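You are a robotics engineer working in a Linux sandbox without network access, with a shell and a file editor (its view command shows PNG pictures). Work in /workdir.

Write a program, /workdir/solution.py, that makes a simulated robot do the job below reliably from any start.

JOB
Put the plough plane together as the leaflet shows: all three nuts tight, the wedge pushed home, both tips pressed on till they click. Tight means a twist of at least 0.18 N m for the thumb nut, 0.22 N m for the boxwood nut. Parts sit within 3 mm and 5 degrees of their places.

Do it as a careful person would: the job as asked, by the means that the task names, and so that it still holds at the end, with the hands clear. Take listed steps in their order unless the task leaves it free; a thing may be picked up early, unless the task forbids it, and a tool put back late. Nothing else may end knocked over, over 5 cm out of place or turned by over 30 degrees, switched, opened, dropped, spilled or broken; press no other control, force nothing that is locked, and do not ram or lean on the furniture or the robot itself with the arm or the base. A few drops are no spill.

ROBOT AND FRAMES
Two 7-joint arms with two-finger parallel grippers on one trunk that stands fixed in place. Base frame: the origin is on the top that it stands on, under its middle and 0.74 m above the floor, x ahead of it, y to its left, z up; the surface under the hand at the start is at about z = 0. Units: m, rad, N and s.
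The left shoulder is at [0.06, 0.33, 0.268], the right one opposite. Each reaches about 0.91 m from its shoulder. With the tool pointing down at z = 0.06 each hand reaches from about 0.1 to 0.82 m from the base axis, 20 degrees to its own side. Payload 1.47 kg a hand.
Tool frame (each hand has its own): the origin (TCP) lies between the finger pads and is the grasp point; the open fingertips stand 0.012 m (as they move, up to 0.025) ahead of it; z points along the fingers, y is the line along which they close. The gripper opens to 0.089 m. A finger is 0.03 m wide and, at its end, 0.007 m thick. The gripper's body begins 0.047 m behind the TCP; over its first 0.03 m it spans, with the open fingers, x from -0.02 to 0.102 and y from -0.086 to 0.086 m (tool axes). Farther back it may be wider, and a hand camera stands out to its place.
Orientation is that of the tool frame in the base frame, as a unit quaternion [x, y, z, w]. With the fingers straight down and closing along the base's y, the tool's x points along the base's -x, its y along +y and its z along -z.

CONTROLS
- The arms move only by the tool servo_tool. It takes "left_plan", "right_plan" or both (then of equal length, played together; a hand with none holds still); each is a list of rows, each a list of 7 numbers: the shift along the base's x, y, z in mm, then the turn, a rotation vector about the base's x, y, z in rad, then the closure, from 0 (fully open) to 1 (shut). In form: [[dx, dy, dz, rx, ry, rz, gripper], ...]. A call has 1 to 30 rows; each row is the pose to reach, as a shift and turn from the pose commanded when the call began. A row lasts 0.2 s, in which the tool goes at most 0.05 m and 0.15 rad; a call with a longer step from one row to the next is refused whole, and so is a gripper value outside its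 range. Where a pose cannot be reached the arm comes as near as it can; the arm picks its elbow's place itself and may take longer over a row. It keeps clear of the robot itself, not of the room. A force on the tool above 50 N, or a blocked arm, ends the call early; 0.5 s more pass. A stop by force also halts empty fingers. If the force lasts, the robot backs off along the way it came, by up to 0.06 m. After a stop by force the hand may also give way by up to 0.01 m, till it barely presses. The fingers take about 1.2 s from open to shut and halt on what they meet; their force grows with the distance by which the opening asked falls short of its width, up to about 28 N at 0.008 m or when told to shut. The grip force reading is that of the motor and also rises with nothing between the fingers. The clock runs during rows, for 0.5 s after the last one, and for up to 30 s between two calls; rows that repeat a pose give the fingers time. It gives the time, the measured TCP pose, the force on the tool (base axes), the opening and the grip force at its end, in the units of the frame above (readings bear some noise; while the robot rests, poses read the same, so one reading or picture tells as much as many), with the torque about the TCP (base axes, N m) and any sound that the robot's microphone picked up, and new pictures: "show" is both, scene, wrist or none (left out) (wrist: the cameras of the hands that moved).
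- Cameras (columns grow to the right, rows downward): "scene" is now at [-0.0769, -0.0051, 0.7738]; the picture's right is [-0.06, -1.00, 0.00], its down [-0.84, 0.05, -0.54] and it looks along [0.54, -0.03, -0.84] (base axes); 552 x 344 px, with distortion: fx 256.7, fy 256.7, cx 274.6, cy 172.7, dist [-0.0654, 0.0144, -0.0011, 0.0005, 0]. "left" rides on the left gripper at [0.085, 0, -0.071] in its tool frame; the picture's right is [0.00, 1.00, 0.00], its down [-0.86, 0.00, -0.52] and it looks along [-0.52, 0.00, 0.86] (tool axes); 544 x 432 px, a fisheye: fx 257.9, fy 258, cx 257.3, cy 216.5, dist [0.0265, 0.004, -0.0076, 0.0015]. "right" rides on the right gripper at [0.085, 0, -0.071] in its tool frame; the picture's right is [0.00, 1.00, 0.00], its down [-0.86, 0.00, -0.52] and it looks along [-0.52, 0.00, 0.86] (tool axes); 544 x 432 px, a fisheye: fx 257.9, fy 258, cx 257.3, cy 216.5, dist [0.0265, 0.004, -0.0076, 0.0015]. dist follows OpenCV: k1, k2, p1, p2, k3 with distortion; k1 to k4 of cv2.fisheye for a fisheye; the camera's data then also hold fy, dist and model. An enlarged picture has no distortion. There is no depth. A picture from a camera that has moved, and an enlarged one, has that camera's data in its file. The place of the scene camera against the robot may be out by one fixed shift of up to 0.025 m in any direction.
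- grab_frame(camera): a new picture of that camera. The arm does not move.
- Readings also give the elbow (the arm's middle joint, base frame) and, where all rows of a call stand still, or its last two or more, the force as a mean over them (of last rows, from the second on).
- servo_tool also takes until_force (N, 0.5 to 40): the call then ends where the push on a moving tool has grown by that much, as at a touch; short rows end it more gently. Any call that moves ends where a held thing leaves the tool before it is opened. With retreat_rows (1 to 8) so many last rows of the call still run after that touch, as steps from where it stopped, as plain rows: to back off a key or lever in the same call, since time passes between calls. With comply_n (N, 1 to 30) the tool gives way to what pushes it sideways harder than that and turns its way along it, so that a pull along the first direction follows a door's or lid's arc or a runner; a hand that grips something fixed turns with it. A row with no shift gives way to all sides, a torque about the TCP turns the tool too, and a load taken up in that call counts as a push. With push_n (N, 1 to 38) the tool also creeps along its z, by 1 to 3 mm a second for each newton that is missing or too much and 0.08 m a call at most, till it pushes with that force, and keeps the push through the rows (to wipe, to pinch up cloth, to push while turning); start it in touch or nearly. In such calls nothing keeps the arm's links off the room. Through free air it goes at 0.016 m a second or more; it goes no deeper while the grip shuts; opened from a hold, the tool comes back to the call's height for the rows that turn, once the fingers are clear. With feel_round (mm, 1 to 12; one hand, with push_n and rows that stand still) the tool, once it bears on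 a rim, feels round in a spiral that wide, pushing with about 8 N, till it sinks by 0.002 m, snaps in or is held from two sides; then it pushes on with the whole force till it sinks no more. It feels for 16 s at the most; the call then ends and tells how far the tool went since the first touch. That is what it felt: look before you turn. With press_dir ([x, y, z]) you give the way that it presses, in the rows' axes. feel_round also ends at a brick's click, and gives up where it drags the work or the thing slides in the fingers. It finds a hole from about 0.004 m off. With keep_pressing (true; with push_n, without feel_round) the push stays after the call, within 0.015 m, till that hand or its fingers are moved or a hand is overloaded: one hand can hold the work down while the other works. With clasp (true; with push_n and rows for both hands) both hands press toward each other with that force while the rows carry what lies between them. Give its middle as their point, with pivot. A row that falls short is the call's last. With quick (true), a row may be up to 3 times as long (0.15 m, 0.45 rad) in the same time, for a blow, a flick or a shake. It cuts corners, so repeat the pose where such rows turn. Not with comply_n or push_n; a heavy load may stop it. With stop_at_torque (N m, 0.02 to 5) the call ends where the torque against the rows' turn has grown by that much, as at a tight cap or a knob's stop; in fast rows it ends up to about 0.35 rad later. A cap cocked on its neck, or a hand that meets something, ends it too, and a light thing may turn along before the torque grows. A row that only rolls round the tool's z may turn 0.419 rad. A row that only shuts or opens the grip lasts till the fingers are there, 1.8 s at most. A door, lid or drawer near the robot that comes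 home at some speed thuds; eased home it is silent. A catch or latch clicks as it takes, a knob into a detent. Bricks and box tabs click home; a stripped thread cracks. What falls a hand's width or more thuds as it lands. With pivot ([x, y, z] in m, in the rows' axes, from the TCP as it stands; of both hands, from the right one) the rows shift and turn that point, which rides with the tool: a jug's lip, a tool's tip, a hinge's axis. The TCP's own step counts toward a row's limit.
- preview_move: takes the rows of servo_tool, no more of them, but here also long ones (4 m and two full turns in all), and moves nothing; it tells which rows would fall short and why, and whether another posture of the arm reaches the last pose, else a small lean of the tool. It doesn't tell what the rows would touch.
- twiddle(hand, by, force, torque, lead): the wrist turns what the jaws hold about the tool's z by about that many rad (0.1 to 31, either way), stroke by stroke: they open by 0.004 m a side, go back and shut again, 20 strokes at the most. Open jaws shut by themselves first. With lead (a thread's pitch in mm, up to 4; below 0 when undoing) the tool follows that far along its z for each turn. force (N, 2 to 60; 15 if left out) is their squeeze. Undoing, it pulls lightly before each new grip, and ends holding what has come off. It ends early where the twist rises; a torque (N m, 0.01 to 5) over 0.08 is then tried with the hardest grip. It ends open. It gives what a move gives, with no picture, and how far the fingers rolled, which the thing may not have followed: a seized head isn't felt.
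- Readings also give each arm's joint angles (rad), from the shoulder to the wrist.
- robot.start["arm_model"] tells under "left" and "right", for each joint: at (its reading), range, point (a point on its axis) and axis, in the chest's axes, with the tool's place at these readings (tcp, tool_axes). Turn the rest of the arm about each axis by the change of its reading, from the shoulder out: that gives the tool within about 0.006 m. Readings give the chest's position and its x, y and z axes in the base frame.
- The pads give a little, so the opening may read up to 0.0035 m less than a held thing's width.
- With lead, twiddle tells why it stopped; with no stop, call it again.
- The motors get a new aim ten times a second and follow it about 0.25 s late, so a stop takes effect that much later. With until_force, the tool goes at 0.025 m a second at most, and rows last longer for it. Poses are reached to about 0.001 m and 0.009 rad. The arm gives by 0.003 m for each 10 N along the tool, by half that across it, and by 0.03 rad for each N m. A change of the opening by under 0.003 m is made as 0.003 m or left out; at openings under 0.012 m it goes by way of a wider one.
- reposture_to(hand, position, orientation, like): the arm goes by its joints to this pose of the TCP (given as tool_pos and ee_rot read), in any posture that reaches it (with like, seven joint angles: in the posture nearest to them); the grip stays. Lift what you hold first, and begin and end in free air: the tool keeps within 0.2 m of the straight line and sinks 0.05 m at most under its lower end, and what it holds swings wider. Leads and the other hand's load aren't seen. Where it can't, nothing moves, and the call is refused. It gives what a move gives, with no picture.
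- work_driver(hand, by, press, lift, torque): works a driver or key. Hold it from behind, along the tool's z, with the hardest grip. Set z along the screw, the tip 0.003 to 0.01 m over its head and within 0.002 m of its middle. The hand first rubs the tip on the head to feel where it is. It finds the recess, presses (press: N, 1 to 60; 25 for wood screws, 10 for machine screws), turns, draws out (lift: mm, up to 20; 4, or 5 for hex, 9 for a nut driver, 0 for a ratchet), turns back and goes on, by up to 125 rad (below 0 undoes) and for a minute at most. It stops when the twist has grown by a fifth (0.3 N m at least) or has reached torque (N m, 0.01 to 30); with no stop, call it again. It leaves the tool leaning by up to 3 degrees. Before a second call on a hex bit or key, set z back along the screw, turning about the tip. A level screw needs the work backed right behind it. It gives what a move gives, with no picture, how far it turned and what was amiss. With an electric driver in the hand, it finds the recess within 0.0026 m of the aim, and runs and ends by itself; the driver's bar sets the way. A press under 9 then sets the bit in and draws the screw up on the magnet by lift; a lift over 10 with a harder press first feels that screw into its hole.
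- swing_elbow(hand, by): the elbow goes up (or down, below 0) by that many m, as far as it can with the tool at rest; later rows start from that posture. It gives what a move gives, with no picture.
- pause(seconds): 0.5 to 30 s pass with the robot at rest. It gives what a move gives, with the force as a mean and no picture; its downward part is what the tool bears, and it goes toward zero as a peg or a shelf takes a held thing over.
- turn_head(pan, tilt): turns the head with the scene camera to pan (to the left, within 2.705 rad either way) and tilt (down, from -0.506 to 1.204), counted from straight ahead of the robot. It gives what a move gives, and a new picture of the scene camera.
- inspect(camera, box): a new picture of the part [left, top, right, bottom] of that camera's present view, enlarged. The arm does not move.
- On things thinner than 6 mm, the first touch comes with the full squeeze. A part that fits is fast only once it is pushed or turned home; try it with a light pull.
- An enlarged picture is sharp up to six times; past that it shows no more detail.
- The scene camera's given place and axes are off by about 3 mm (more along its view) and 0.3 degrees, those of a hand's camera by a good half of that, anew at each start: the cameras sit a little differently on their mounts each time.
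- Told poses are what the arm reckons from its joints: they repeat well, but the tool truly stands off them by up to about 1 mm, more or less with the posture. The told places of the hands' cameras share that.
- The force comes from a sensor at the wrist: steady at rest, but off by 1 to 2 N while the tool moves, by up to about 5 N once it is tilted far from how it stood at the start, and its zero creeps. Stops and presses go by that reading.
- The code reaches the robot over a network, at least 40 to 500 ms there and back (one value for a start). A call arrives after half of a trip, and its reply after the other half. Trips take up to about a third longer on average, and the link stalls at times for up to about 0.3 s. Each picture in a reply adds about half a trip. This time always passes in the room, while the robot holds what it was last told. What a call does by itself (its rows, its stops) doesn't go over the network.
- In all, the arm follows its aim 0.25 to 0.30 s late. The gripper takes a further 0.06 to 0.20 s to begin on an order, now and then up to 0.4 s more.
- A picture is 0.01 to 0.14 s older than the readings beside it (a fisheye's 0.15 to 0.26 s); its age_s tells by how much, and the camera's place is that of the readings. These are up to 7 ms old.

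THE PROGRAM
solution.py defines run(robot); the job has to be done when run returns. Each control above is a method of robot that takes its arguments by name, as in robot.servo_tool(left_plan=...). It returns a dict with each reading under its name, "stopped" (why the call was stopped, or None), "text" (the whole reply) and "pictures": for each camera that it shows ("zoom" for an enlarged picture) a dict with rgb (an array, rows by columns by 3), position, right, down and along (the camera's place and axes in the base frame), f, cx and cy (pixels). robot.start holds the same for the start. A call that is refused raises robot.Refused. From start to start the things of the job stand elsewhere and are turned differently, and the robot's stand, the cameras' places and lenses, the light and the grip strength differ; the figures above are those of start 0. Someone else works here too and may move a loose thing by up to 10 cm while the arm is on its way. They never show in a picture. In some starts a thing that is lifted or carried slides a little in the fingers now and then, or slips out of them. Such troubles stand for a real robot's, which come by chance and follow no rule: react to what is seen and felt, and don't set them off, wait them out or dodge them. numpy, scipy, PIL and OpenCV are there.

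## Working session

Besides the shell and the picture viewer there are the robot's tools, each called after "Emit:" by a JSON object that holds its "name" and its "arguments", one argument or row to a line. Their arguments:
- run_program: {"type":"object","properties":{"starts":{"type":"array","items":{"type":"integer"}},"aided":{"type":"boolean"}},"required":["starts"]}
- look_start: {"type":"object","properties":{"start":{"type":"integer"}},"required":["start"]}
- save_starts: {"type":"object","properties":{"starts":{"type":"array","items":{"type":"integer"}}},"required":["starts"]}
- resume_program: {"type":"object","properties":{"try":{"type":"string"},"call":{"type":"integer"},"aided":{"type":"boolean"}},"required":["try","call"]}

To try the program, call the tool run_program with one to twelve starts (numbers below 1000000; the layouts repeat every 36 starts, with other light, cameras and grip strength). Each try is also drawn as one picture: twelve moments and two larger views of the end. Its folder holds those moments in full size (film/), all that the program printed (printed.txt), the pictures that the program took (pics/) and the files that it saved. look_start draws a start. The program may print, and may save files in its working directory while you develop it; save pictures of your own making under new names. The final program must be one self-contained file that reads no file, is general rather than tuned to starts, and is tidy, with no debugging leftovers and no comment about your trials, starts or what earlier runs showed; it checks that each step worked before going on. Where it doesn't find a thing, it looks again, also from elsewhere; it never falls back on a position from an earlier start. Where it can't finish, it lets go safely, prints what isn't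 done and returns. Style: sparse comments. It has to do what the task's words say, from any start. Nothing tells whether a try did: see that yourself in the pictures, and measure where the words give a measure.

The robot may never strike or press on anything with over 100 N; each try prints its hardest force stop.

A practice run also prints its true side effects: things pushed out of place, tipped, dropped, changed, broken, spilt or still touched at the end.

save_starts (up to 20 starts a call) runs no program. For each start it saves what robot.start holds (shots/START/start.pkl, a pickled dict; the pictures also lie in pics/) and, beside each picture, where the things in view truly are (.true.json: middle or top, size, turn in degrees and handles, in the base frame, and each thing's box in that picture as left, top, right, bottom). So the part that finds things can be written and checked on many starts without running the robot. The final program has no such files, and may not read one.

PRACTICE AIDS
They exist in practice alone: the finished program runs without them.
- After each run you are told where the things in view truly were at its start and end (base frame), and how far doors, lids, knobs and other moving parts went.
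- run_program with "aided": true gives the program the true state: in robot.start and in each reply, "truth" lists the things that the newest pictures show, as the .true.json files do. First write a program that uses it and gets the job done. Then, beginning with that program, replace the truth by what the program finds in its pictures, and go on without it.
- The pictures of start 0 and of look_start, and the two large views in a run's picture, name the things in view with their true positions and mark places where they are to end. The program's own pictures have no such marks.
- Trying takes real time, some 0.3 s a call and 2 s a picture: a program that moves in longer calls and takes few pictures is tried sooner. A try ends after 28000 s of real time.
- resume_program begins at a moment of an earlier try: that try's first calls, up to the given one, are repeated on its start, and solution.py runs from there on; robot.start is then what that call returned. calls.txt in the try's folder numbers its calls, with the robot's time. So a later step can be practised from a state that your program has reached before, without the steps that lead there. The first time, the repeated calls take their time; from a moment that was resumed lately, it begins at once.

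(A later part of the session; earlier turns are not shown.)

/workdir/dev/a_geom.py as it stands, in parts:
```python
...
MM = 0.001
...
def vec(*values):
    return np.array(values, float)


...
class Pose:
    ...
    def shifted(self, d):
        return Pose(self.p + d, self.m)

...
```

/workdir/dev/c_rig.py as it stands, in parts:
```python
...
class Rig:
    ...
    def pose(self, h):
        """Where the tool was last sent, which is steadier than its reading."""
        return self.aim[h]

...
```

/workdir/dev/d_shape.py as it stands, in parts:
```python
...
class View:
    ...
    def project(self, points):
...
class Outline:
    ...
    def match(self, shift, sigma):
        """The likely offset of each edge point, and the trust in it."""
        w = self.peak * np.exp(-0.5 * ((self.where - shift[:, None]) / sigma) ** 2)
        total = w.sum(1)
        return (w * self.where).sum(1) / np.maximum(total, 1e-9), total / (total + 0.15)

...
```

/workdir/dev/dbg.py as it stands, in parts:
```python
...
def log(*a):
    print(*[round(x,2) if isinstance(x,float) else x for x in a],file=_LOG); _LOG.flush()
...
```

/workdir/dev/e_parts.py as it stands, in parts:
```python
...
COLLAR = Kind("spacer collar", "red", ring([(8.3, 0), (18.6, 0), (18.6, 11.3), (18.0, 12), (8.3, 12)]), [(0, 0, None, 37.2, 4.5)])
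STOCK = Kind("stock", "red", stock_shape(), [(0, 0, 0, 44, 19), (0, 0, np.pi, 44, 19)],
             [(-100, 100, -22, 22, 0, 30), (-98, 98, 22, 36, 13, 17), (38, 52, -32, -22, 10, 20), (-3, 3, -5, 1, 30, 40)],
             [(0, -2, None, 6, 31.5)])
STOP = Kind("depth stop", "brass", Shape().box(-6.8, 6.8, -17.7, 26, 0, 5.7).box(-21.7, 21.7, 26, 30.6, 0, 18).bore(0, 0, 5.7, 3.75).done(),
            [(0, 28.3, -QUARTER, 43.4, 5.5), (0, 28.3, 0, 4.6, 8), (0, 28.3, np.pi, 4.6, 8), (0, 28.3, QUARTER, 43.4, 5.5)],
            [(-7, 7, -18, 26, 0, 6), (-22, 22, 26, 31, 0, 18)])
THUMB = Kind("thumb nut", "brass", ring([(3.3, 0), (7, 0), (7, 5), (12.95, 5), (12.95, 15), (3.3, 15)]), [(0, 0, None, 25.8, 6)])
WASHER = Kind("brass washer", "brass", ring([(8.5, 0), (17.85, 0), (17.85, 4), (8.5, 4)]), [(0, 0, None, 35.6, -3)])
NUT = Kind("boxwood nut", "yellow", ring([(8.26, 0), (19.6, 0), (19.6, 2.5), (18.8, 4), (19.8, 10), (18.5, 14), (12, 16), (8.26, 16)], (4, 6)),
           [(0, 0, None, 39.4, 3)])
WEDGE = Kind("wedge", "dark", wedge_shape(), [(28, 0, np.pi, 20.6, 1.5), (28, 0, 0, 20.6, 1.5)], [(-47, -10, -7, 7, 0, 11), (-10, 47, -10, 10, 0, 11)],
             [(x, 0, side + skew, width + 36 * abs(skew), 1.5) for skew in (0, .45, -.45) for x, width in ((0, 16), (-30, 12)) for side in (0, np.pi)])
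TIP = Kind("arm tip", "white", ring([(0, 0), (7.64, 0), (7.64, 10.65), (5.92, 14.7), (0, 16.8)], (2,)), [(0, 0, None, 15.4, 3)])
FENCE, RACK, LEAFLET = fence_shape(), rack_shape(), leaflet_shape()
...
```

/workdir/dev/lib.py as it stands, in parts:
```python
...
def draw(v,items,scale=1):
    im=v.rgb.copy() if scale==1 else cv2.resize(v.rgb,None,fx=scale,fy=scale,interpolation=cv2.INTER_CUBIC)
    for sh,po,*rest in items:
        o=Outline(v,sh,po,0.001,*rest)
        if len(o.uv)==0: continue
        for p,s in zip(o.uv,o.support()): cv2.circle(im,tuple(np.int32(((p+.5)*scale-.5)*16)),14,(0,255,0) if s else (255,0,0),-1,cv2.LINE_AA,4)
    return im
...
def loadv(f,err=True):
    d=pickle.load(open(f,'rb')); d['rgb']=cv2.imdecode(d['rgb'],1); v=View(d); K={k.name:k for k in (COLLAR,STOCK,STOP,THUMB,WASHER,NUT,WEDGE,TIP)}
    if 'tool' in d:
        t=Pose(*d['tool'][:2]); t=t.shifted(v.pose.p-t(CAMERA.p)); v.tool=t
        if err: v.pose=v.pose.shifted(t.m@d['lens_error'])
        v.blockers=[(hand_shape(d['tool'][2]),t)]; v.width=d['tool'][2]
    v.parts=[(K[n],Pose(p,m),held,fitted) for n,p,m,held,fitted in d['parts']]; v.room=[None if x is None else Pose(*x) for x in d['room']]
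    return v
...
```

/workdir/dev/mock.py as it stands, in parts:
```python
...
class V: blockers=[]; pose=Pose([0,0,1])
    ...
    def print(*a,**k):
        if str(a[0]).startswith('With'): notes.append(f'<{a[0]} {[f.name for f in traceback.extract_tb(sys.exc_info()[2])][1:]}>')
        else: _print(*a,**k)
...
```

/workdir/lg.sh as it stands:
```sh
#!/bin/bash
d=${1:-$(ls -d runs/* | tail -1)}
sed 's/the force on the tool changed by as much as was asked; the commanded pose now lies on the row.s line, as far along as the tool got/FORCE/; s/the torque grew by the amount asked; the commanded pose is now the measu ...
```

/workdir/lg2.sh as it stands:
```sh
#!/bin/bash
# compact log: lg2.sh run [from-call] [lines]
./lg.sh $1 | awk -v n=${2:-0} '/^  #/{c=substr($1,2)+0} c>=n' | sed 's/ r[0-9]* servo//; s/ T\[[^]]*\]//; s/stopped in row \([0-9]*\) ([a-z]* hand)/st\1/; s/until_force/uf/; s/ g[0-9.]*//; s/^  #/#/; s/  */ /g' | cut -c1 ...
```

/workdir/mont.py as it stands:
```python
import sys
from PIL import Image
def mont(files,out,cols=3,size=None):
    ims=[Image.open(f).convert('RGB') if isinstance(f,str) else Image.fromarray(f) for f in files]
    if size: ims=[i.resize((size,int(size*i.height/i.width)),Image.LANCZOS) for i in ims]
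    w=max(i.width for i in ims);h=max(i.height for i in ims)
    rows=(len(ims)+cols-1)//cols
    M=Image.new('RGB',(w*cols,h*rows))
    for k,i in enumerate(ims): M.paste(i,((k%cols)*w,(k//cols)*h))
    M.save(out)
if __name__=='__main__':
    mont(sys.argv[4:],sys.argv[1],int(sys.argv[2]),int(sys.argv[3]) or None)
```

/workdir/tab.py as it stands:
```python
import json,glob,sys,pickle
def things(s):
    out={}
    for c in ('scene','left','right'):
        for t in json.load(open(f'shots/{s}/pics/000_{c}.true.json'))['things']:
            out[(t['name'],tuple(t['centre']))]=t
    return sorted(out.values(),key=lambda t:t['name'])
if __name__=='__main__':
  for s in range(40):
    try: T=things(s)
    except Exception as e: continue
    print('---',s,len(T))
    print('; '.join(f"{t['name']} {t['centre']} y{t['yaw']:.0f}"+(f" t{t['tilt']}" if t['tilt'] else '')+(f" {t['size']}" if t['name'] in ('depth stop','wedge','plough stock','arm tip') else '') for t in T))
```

```bash
cd /workdir && cat > /tmp/p.py <<'EOF'
PIECES=('a_geom','b_arm','d_shape','e_parts','c_rig','f_find')
exec(open('/workdir/dev/lib.py').read())
from tab import things
from PIL import Image
r='runs/028_start82'; d=pickle.load(open(r+'/ck1.pkl','rb'))
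K={k.name:k for k in (COLLAR,STOCK,STOP,THUMB,WASHER,NUT,WEDGE,TIP)}
for n,p,m,f in d['parts']: print(n,p/MM,np.degrees(Pose(p,m).yaw).round(),np.degrees(Pose(p,m).tilt).round(),Pose(p,m)(K[n].middle)/MM)
for t in things(10): print(t['name'],t['centre'],t['yaw'],t['tilt'])
S=[Pose(p,m) for n,p,m,f in d['parts'] if n=='depth stop'][0]
V=[loadv(g) for g in sorted(glob.glob(r+'/v0*.pkl'))[3:12]]
for v in V:
    if not hasattr(v,'tool'): v.pose=v.pose.shifted(d['misc'][2]['scene'])
v=max(V,key=lambda v:np.minimum(v.project(S.p),vec(*v.rgb.shape[1::-1])-v.project(S.p)).min())
c=np.int32(v.project(S.p))*3
for i,it in enumerate(([],[(K[n].shape,Pose(p,m)) for n,p,m,f in d['parts']]+[(RACK,Pose(*d['room'][1]))])):
    im=draw(v,it,3); Image.fromarray(im[max(0,c[1]-300):c[1]+300,max(0,c[0]-300):c[0]+300]).save(f'/tmp/lf{i}.png')
EOF
python3 /tmp/p.py && python3 mont.py /tmp/m.png 2 640 /tmp/lf[01].png
```

```text
brass washer [305.64  33.48  17.  ] -180.0 0.0 [305.64  33.48  19.  ]
brass washer [250.83  33.4   17.  ] -180.0 0.0 [250.83  33.4   19.  ]
wedge [ 599.2  -138.85    0.  ] 178.0 0.0 [ 599.15 -138.85    5.5 ]
arm tip [ 413.45 -212.17   -0.  ] 0.0 0.0 [ 413.45 -212.17    8.4 ]
spacer collar [560.98 -34.73  38.17] 180.0 0.0 [560.98 -34.73  44.17]
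arm tip [  83.89 -151.94   -0.  ] 0.0 0.0 [  83.89 -151.94    8.4 ]
thumb nut [ 230.04 -152.85   -0.  ] 0.0 0.0 [ 230.04 -152.85    7.5 ]
spacer collar [379.48  18.6   -0.  ] -0.0 0.0 [379.48  18.6    6.  ]
boxwood nut [303.97 165.09   0.  ] -0.0 0.0 [303.97 165.09   8.  ]
boxwood nut [94.56 -2.47 -0.  ] 0.0 0.0 [94.56 -2.47  8.  ]
depth stop [331.68  46.01  13.65] -129.0 28.0 [339.22  39.59  18.61]
stock [733.3  116.65   0.  ] -17.0 0.0 [733.89 118.56  20.  ]
arm tip [0.083, -0.149, 0.009] -133.0 0
arm tip [0.411, -0.21, 0.009] 157.0 0
boxwood nut [0.304, 0.167, 0.008] -83.0 0
boxwood nut [0.094, -0.001, 0.008] 104.0 0
brass washer [0.305, 0.035, 0.019] -180.0 0
brass washer [0.25, 0.035, 0.019] -180.0 0
depth stop [0.34, 0.041, 0.017] -131.0 19
leaflet [0.447, -0.351, 0.133] 178.0 0
plough fence [0.5, -0.056, 0.061] -180.0 0
plough stock [0.732, 0.12, 0.02] -17.0 0
spacer collar [0.379, 0.02, 0.006] -171.0 0
spacer collar [0.53, 0.082, 0.006] -135.0 0
thumb nut [0.229, -0.15, 0.008] 89.0 0
wedge [0.597, -0.137, 0.006] -2.0 0
```

View /tmp/m.png

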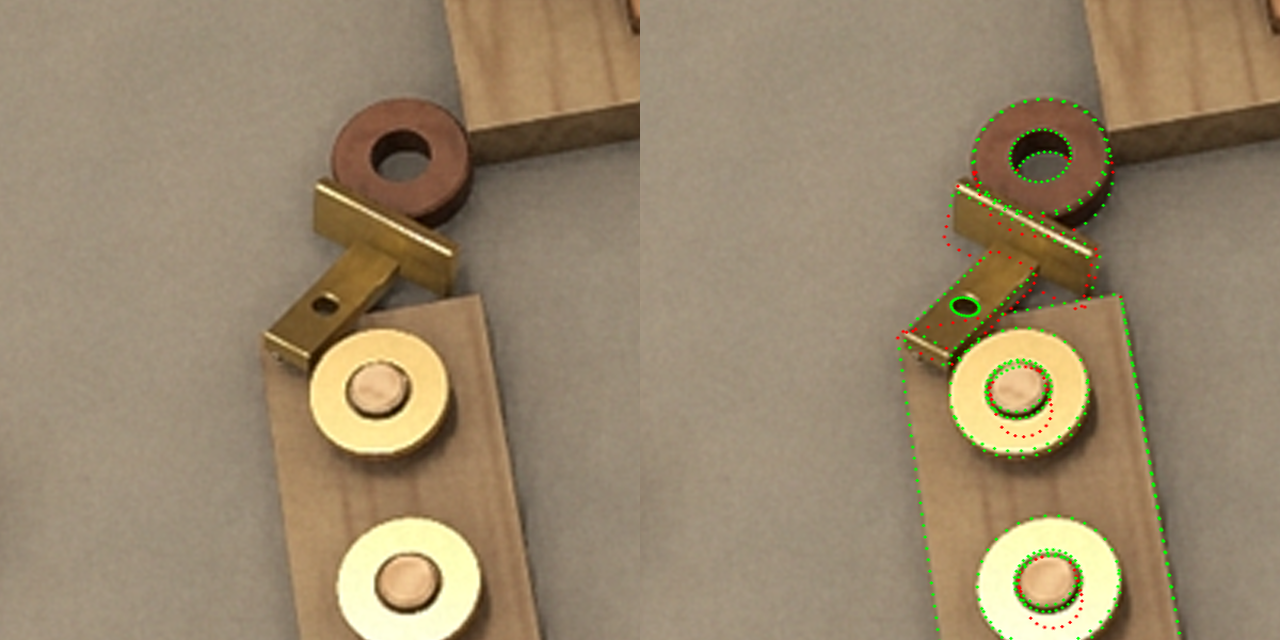

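```bash
cd /workdir && ./lg2.sh runs/028_start101 0 400 | grep -v '^#' | grep -n -i -E 'tip|FAIL' | cut -c1-220 | head -20; cat runs/028_start101/printed.txt | head; for s in 73 79 85 91; do echo $s; cat runs/027_start$s/printed.txt | sort | uniq -c | head; done
```

```text
65:== pick arm tip [ 0.40 -0.13 -0.00] [((0.5), 'left', (0, -0.006)), ((0.84), 'left', (0, -0.011))]
66:look arm tip [-0.05 -0.65 0.00] 0.0 0.99 tilt 0.0 [arm t truth-seen [1.38 0.53 0.50] tilt 0]
70: TRUTH new arm tip [564.00 -38.00 120.00] yaw -170.0 tilt 15
71:tip at [ 1.11 -0.36 4.83]
74:gap arm tip [0.29 0.49 1.54] 0.37 [arm t truth-seen [3.41 0.38 2.96] tilt 24] 
77:gap arm tip [0.02 0.03 0.84] 0.43 [arm t truth-seen [1.97 0.78 3.66] tilt 24] 
78: TRUTH new arm tip [566.00 -39.00 115.00] yaw -158.0 tilt 47
80: TRUTH new arm tip [ 747.00 -137.00 10.00] yaw -70.0 tilt 170
81: TRUTH new arm tip [ 761.00 -165.00 12.00] yaw -66.0 tilt 56
84:gap arm tip [ 0.03 0.06 -0.61] 0.43 [arm t truth-seen [-129.65 185.87 -103.89] tilt 0] 
85: TRUTH new arm tip [ 772.00 -200.00 8.00] yaw -88.0 tilt 90
89:gap arm tip [-0.01 -0.02 -0.35] 0.28 [arm t truth-seen [-129.77 186.09 -104.15] tilt 0] 
92:gap arm tip [-0.03 -0.04 -0.35] 0.28 [arm t truth-seen [-129.82 186.00 -104.15] tilt 0] 
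95:gap arm tip [ 0.01 -0.03 -0.29] 0.23 [arm t truth-seen [-130.20 183.76 -104.21] tilt 0] 
98:gap arm tip [ 3.31 0.52 -0.90] 0.15 [arm t truth-seen [-124.43 187.97 -103.60] tilt 0] 
99:FAILED the arm tip is not on its seat ['press_tip:1832', 'gap:1639']
101:== pick arm tip [ 0.43 0.15 -0.00] [((0.0), 'left', (0, 0)), ((0.01), 'left', (0, 0))]
102:look arm tip [ 1.13 -0.20 0.00] -0.0 0.95 tilt 0.0 [arm t truth-seen [1.31 0.46 0.50] tilt 0]
106:tip at [1.36 0.51 4.05]
109:gap arm tip [-0.03 -0.06 1.13] 0.4 [arm t truth-seen [2.97 0.40 2.37] tilt 28] 
With the arm tip: the arm tip is not on its seat.
With the arm tip: the arm tip is not on its seat.
Stopped: the arm tip could not be fitted. Not done: brass washer, brass washer, boxwood nut, boxwood nut, wedge, arm tip, arm tip.
73
      1 Stopped: the wedge could not be fitted. Not done: wedge, arm tip, arm tip.
      8 With the brass washer: the fingers did not catch the brass washer.
      6 With the wedge: the right arm has no clear way.
      6 With the wedge: the wedge does not go in.
      1 With the wedge: the wedge is not on its seat.
79
      1 Stopped: the wedge could not be fitted. Not done: wedge, arm tip, arm tip.
      1 While moving clear: there is no free spot for the wedge.
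     10 With the wedge: the wedge does not go in.
      1 With the wedge: the wedge sticks.
      3 With the wedge: there is no free spot for the wedge.
85
      1 Stopped: the wedge could not be fitted. Not done: wedge, arm tip, arm tip.
     13 With the wedge: the wedge does not go in.
91
      1 Stopped: the wedge could not be fitted. Not done: wedge, arm tip, arm tip.
     14 With the wedge: the wedge does not go in.
```

```bash
cd /workdir && ./lg2.sh runs/027_start73 0 900 | grep -n -B14 -A8 -m2 'did not catch' | cut -c1-200; ./lg2.sh runs/028_start101 0 600 | grep -E '== pick|FAILED' | tail -8 | cut -c1-200
```

```text
155-#130 t292.7 right=5 uf=5 p[0.4396,0.034,0.1291] F[-0.4,0.0,0.1] w0.036
156-feel 0 in by 7.0
157-#131 t294.6 right=6 uf=18 p[0.4396,0.0344,0.1039] F[-1.9,-1.0,4.2] w0.036
158-lift 1.0 short by [ 0.88 -0.08 0.28]
159-#132 t296.3 right=1 p[0.4396,0.0343,0.1038] F[-0.6,0.2,0.6] w0.0435
160-#133 t297.4 right=2 p[0.4394,0.0337,0.1476] F[-0.5,-0.2,-0.1] w0.0435
161-target [0.04 0.56 0.00] 0.0 0.72
162-gap brass washer [ 0.18 -0.18 -0.12] 0.91 [brass truth-seen [1.20 0.39 0.12] tilt 0] 
163-checkpoint 6 after call 134
164-== pick brass washer [ 0.75 -0.04 0.02] [((0.45), 'right', 0.15), ((0.45), 'right', 0.15)]
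165-#135 t302.0 right=12 p[0.7456,-0.0376,0.0871] F[-0.6,-0.1,0.3] w0.0435
166-look brass washer [-0.43 0.14 -0.00] -0.0 0.92 tilt 0.0 [brass truth-seen [1.61 0.26 0.00] tilt 0]
167-#137 t305.0 right=6 uf=6 p[0.749,-0.0358,0.0421] F[-0.5,0.1,0.2] w0.0435
168-#138 t306.7 right=1 p[0.7499,-0.0353,0.0472] F[-1.5,0.2,5.8] w0.0119
169:FAILED the fingers did not catch the brass washer ['pick:1549', 'take:1407']
170-#139 t308.4 right=1 p[0.7497,-0.0356,0.0465] F[-0.6,-0.1,0.4] w0.0255
171-#140 t309.5 right=2 p[0.7463,-0.0375,0.087] F[-0.7,0.0,0.2] w0.0255
172-== pick brass washer [ 0.75 -0.04 0.02] [((0.44), 'right', 0.15), ((0.44), 'right', 0.15)]
173-#141 t312.2 right=3 p[0.7424,-0.0385,0.0883] F[-0.1,0.1,0.0] w0.0255
174-#142 t313.5 right=1 p[0.742,-0.038,0.0884] F[-0.5,-0.2,0.1] w0.0435
175-look brass washer [ 0.41 0.65 -0.00] -0.0 0.75 tilt 0.0 [brass truth-seen [2.20 0.61 0.00] tilt 0]
176-#144 t316.3 right=6 uf=6 p[0.7488,-0.0351,0.0437] F[-0.3,-0.1,0.2] w0.0435
177-#145 t320.8 right=1 p[0.7462,-0.0288,0.0493] F[-6.7,3.6,7.2] w0.0
178:FAILED the fingers did not catch the brass washer ['pick:1549', 'take:1407']
179-#146 t322.7 right=1 p[0.7462,-0.0286,0.0493] F[-0.6,-0.1,-0.1] w0.0261
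180-#147 t323.9 right=2 p[0.7417,-0.0366,0.0884] F[-0.5,-0.2,0.2] w0.0261
181-== pick brass washer [ 0.75 -0.03 0.02] [((0.46), 'right', 0.3), ((0.46), 'right', 0.15)]
182-#148 t326.7 right=3 p[0.7465,-0.0362,0.087] F[-0.5,0.2,0.3] w0.0261
183-#149 t328.0 right=1 p[0.7462,-0.0361,0.0868] F[-0.4,0.3,0.2] w0.0441
184-look brass washer [-0.52 0.17 -0.00] -0.0 0.85 tilt 0.0 [brass truth-seen [1.72 0.43 0.00] tilt 0]
185-#151 t330.8 right=6 uf=6 p[0.7491,-0.0348,0.0418] F[-0.9,0.1,0.2] w0.0441
186-#152 t332.5 right=1 p[0.7505,-0.0355,0.0487] F[-0.2,-0.1,2.4] w0.0 st1: the held thing left the tool; the commanded pose is now the measured one
== pick arm tip [ 0.56 0.01 -0.00] []
== pick arm tip [ 0.56 0.01 -0.00] []
== pick arm tip [ 0.56 0.01 -0.00] []
== pick arm tip [ 0.56 0.01 -0.00] []
== pick arm tip [ 0.56 0.01 -0.00] []
== pick arm tip [ 0.56 0.01 -0.00] []
== pick arm tip [ 0.56 0.01 -0.00] []
== pick arm tip [ 0.56 0.01 -0.00] []
```

```bash
cd /workdir && grep -l -E 'slipped|left the tool' runs/*/log.txt | while read f; do echo "$f $(grep -c -E 'left the tool' $f)"; grep -m2 -E 'left the tool' $f | cut -c1-120; done | head -50; echo; for f in runs/02[7-9]*/log.txt runs/030*/log.txt; do echo $f $(grep -E '^held' $f | awk '{gsub(/[\[\]]/," "); if ($2*$2+$3*$3+$4*$4>9) printf "(%s %s %s) ",$2,$3,$4}' | cut -c1-150); done
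```

```text
runs/027_start73/log.txt 5
  #152 t332.5 r700 servo right_plan=1 p[0.7505,-0.0355,0.0487] F[-0.2,-0.1,2.4] T[-0.05,-0.05,-0.03] w0.0 g17.7 stopped 
  #159 t343.4 r713 servo right_plan=1 p[0.7501,-0.0366,0.0501] F[-1.7,-2.3,3.5] T[-0.06,0.0,-0.02] w0.0 g16.1 stopped in
runs/028_start108/log.txt 1
  #36 t100.8 r222 servo right_plan=9 p[0.532,-0.0265,0.1504] F[0.0,0.0,-0.4] T[-0.02,0.0,0.02] w0.0 g18.3 heard: thud st

runs/027_start73/log.txt
runs/027_start79/log.txt
runs/027_start85/log.txt
runs/027_start91/log.txt
runs/028_start101/log.txt (4.29 -0.40 2.35)
runs/028_start107/log.txt
runs/028_start108/log.txt
runs/028_start74/log.txt
runs/028_start81/log.txt (-4.66 -0.07 1.51)
runs/028_start82/log.txt
runs/028_start89/log.txt (-1.89 0.28 -3.64) (-2.25 0.51 -3.44) (-2.72 0.59 -3.92) (-2.15 0.91 -4.64) (-1.64 0.54 -3.53) (-4.34 0.35 -4.57) (-1.82 -0.17 -3.40) (-3.82 0.40 -5.5
runs/028_start96/log.txt
runs/029_start107/log.txt
runs/029_start108/log.txt
runs/029_start81/log.txt
runs/029_start89/log.txt
runs/030_start107/log.txt
runs/030_start108/log.txt (-0.25 0.58 -4.96)
runs/030_start81/log.txt
runs/030_start89/log.txt
```

```bash
cd /workdir && C=220 ./lg2.sh runs/028_start108 28 42; C=220 ./lg2.sh runs/030_start108 0 400 | grep -B8 -A3 -- '-4.96'
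```

```text
#28 t79.2 right=14 uf=18 p[0.4398,0.0343,0.0668] F[-0.7,-1.1,4.4] w0.0378
lift 0.5 short by [ 1.27 -0.28 0.45]
#29 t81.0 right=1 p[0.4397,0.0341,0.0667] F[0.0,-0.2,0.0] w0.0451
#30 t82.6 right=3 p[0.4396,0.034,0.1528] F[0.2,0.0,-0.6] w0.0451
target [ 0.58 -0.52 0.00] 0.0 0.79
 z-free [0.51 0.50 1.08] 0.79
gap spacer collar [-0.05 0.05 1.70] 0.48 [space truth-seen [ 1.20 0.17 -1.70] tilt 0] 
checkpoint 1 after call 31
== pick spacer collar [ 0.48 -0.15 0.00] [((0.0), 'right', (0, 0)), ((0.0), 'right', (0, 0))]
#32 t92.7 right=9 p[0.4805,-0.1525,0.0739] F[0.2,-0.2,-0.1] w0.0451
look spacer collar [-1.56 2.24 0.00] -0.0 0.69 tilt 0.0 [space truth-seen [ 2.18 0.29 -0.00] tilt 0]
#34 t96.7 right=6 uf=6 p[0.479,-0.1502,0.0281] F[0.2,-0.2,0.2] w0.0451
#35 t98.3 right=1 p[0.4791,-0.1501,0.0286] F[0.5,-0.2,0.9] w0.0378
 TRUTH new spacer collar [508.00 -88.00 6.00] yaw -16.0 tilt 0
#36 t100.8 right=9 p[0.532,-0.0265,0.1504] F[0.0,0.0,-0.4] w0.0 heard: thud st7: the held thing left the tool; the commanded pose is now the measured one
FAILED the part slipped out of the fingers ['slide_on:1688', 'bring:1605', 'go:1244', 'travel:915', 'follow:738', 'servo:725', 'check_hold:730']
#37 t102.9 right=1 p[0.532,-0.0265,0.1507] F[0.0,-0.1,-0.4] w0.0448
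#38 t104.5 right=2 p[0.5321,-0.0274,0.2006] F[0.2,-0.5,0.0] w0.0448
noticed brass washer [695.71 -36.98 17.00] 0.00; brass washer [750.94 -37.05 17.00] 0.00; stock [ 263.91 -155.08 0.00] 0.85; wedge [141.36 98.58 0.00] 0.84; thumb nut [ 792.89 -183.16 -0.00] 0.92; boxwood nut [ 630.76 -1
== pick spacer collar [ 0.51 -0.09 0.00] [((0.0), 'right', (0, 0)), ((0.01), 'right', (0, 0))]
#40 t110.4 right=6 p[0.5066,-0.0869,0.0725] F[0.1,-0.1,0.0] w0.0448
look spacer collar [ 0.08 -0.27 0.00] 0.0 0.66 tilt 0.0 [space truth-seen [ 2.18 -0.69 -0.00] tilt 0]
#42 t114.2 right=6 uf=6 p[0.5065,-0.0878,0.029] F[0.1,-0.1,-0.1] w0.0448
#43 t116.0 right=1 p[0.5071,-0.0869,0.0295] F[-0.3,-0.7,2.3] w0.0381
#44 t118.8 right=7 p[0.5594,0.0343,0.1657] F[0.3,-0.4,-0.3] w0.0381
held [ 0.30 0.29 -0.06] 0.0 0.7 free [-0.02 -0.00 -0.01] [-0.09 -0.06 -0.00] 0.7
target [0.71 0.67 0.00] 0.0 0.82
 z-free [0.25 0.14 0.53] 0.83
#46 t121.8 right=2 p[0.5591,0.0351,0.1468] F[0.4,-0.2,-0.1] w0.0381
#47 t123.9 right=5 uf=5 p[0.5595,0.0351,0.1346] F[0.3,-0.2,-0.1] w0.0381
feel 0 in by 7.0
#48 t127.7 right=14 uf=18 p[0.5597,0.0349,0.0675] F[-1.6,-1.4,4.3] w0.0381
lift 0.0 short by [1.02 0.21 0.78]
#49 t129.7 right=1 p[0.5596,0.0349,0.0674] F[0.1,-0.3,-0.1] w0.0454
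#50 t131.4 right=3 p[0.5594,0.0352,0.1542] F[0.3,0.0,0.1] w0.0454
target [-0.47 0.23 0.00] 0.0 0.78
 z-free [0.55 0.29 0.94] 0.83
gap spacer collar [ 0.23 -0.40 0.47] 0.44 [space truth-seen [ 1.45 0.09 -0.47] tilt 0] 
checkpoint 2 after call 51
== pick stock [ 0.26 -0.16 0.00] [((0.25), 'right', (0, 0)), ((0.49), 'right', (-0.25, 0))]
#52 t140.5 right=14 p[0.265,-0.1553,0.0876] F[0.2,-0.2,0.1] w0.0454
#53 t141.8 right=1 p[0.2648,-0.1555,0.0875] F[0.1,-0.2,-0.2] w0.0515
checkpoint 2 after call 43
== pick stock [ 0.26 -0.16 0.00] [((0.25), 'right', (0, 0)), ((0.49), 'right', (-0.25, 0))]
#44 t110.7 right=14 p[0.2648,-0.1552,0.0871] F[0.2,-0.5,-0.4] w0.0451
#45 t112.3 right=1 p[0.2651,-0.155,0.0872] F[0.2,-0.3,-0.2] w0.0525
look stock [-0.16 1.64 -0.00] 0.06 0.88 tilt 0.0 [stock truth-seen [-0.19 -1.09 0.00] tilt 0]
#47 t116.0 right=7 uf=6 p[0.2643,-0.1532,0.0425] F[0.2,-0.5,0.1] w0.0525
#48 t118.1 right=1 p[0.2647,-0.1529,0.0428] F[0.0,-1.0,4.3] w0.0442
#49 t123.1 right=19 p[0.4986,0.0331,0.1791] F[0.0,0.3,-2.5] w0.0442
held [-0.25 0.58 -4.96] -0.12 0.76 free [-0.05 0.11 -0.06] [ 0.25 -0.12 0.01] 0.77
target [ 0.01 2.40 -0.00] -0.19 0.83
 z-free [ 0.01 -0.49 -0.19] 0.83
#51 t125.9 right=2 p[0.498,0.035,0.1652] F[0.3,0.0,-2.5] w0.0442
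```

```bash
cd /workdir && cat > /tmp/g.py <<'EOF'
import glob,re,collections,numpy as np,sys
np.set_printoptions(precision=2,suppress=True,linewidth=220)
D=collections.defaultdict(list)
for f in sum((glob.glob(f'runs/{p}*/log.txt') for p in sys.argv[1:]),[]):
    for l in open(f):
        m=re.match(r'(gap|look) ([a-z ]+) \[([^]]*)\] (?:(\S+) )?([\d.]+) ',l)
        if m: D[m[1],m[2]].append((float(m[5]),float(m[3].split()[2])))
        m=re.match(r'held \[[^]]*\] \S+ ([\d.]+)',l)
        if m: D['held',''].append((float(m[1]),0))
        m=re.match(r'target \[[^]]*\] \S+ ([\d.]+)',l)
        if m: D['target',''].append((float(m[1]),0))
for k in sorted(D):
    a=np.array(D[k]); print(k,len(a),'sup',np.percentile(a[:,0],[0,10,25,50,100]),'z',np.percentile(a[:,1],[0,10,50,90,100]))
EOF
python3 /tmp/g.py 027 029 030; grep -h 'pressed to' runs/02[0-9]*/log.txt runs/030*/log.txt | head -20
```

```text
('gap', 'arm tip') 8 sup [0.79 0.82 0.87 0.92 0.97] z [0.37 0.63 1.33 2.04 2.19]
('gap', 'boxwood nut') 8 sup [0.5  0.53 0.54 0.57 0.66] z [0.44 0.55 0.79 0.98 1.06]
('gap', 'brass washer') 8 sup [0.77 0.83 0.85 0.9  0.97] z [-0.91 -0.45 -0.03  1.12  1.67]
('gap', 'depth stop') 4 sup [0.75 0.77 0.79 0.84 0.89] z [-1.61 -1.43 -0.56 -0.01  0.03]
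('gap', 'spacer collar') 17 sup [0.4  0.43 0.47 0.52 0.66] z [-0.32 -0.21  0.51  1.42  2.04]
('gap', 'stock') 8 sup [0.74 0.74 0.75 0.81 0.85] z [-1.15 -0.51 -0.03  0.62  0.95]
('gap', 'thumb nut') 4 sup [0.64 0.65 0.66 0.66 0.67] z [0.07 0.15 0.39 0.58 0.65]
('gap', 'wedge') 5 sup [0.19 0.46 0.87 0.92 0.95] z [-0.05 -0.04 -0.02 -0.01  0.  ]
('held', '') 118 sup [0.4  0.66 0.76 0.84 0.96] z [0. 0. 0. 0. 0.]
('look', 'arm tip') 18 sup [0.85 0.93 0.94 0.96 0.98] z [0. 0. 0. 0. 0.]
('look', 'boxwood nut') 9 sup [0.6  0.62 0.62 0.66 0.79] z [0. 0. 0. 0. 0.]
('look', 'brass washer') 16 sup [0.67 0.74 0.78 0.89 0.94] z [ 0. -0.  0. -0.  0.]
('look', 'depth stop') 5 sup [0.83 0.84 0.86 0.87 0.92] z [-3.16 -1.9   0.   -0.    0.  ]
('look', 'spacer collar') 17 sup [0.63 0.67 0.68 0.71 0.83] z [0. 0. 0. 0. 0.]
('look', 'stock') 8 sup [0.83 0.84 0.85 0.87 0.9 ] z [ 0.  0. -0.  0.  0.]
('look', 'thumb nut') 5 sup [0.66 0.66 0.67 0.68 0.74] z [ 0.  0.  0. -0.  0.]
('look', 'wedge') 24 sup [0.74 0.85 0.87 0.88 0.93] z [0. 0. 0. 0. 0.]
('target', '') 172 sup [0.   0.61 0.7  0.76 0.97] z [0. 0. 0. 0. 0.]
pressed to [ 1.43  0.45 -0.38]
pressed to [ 6.55 -3.74  3.94]
pressed to [ 0.92 -0.59 -9.06]
pressed to [ 1.41  2.12 -0.06]
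pressed to [1.03 2.72 0.14]
pressed to [ 1.97  2.12 -0.16]
pressed to [ 0.99 -0.35 -0.46]
pressed to [ 0.78 -0.20 -0.56]
pressed to [ 0.44 -0.56 -0.56]
pressed to [ 0.57 -0.24 -0.66]
pressed to [ 0.38 -0.48 -0.46]
pressed to [-0.29 -0.76 -0.56]
pressed to [ 0.25 -1.05 -0.56]
pressed to [ 0.68 -0.05 -0.66]
pressed to [ 0.99 -1.18 -0.46]
pressed to [ 0.63 -0.63 -0.56]
pressed to [-0.23 -1.00 -0.66]
pressed to [ 1.00 -0.69 -0.56]
pressed to [ 0.67 -1.24 -0.46]
pressed to [ 1.07  0.04 -0.56]
```

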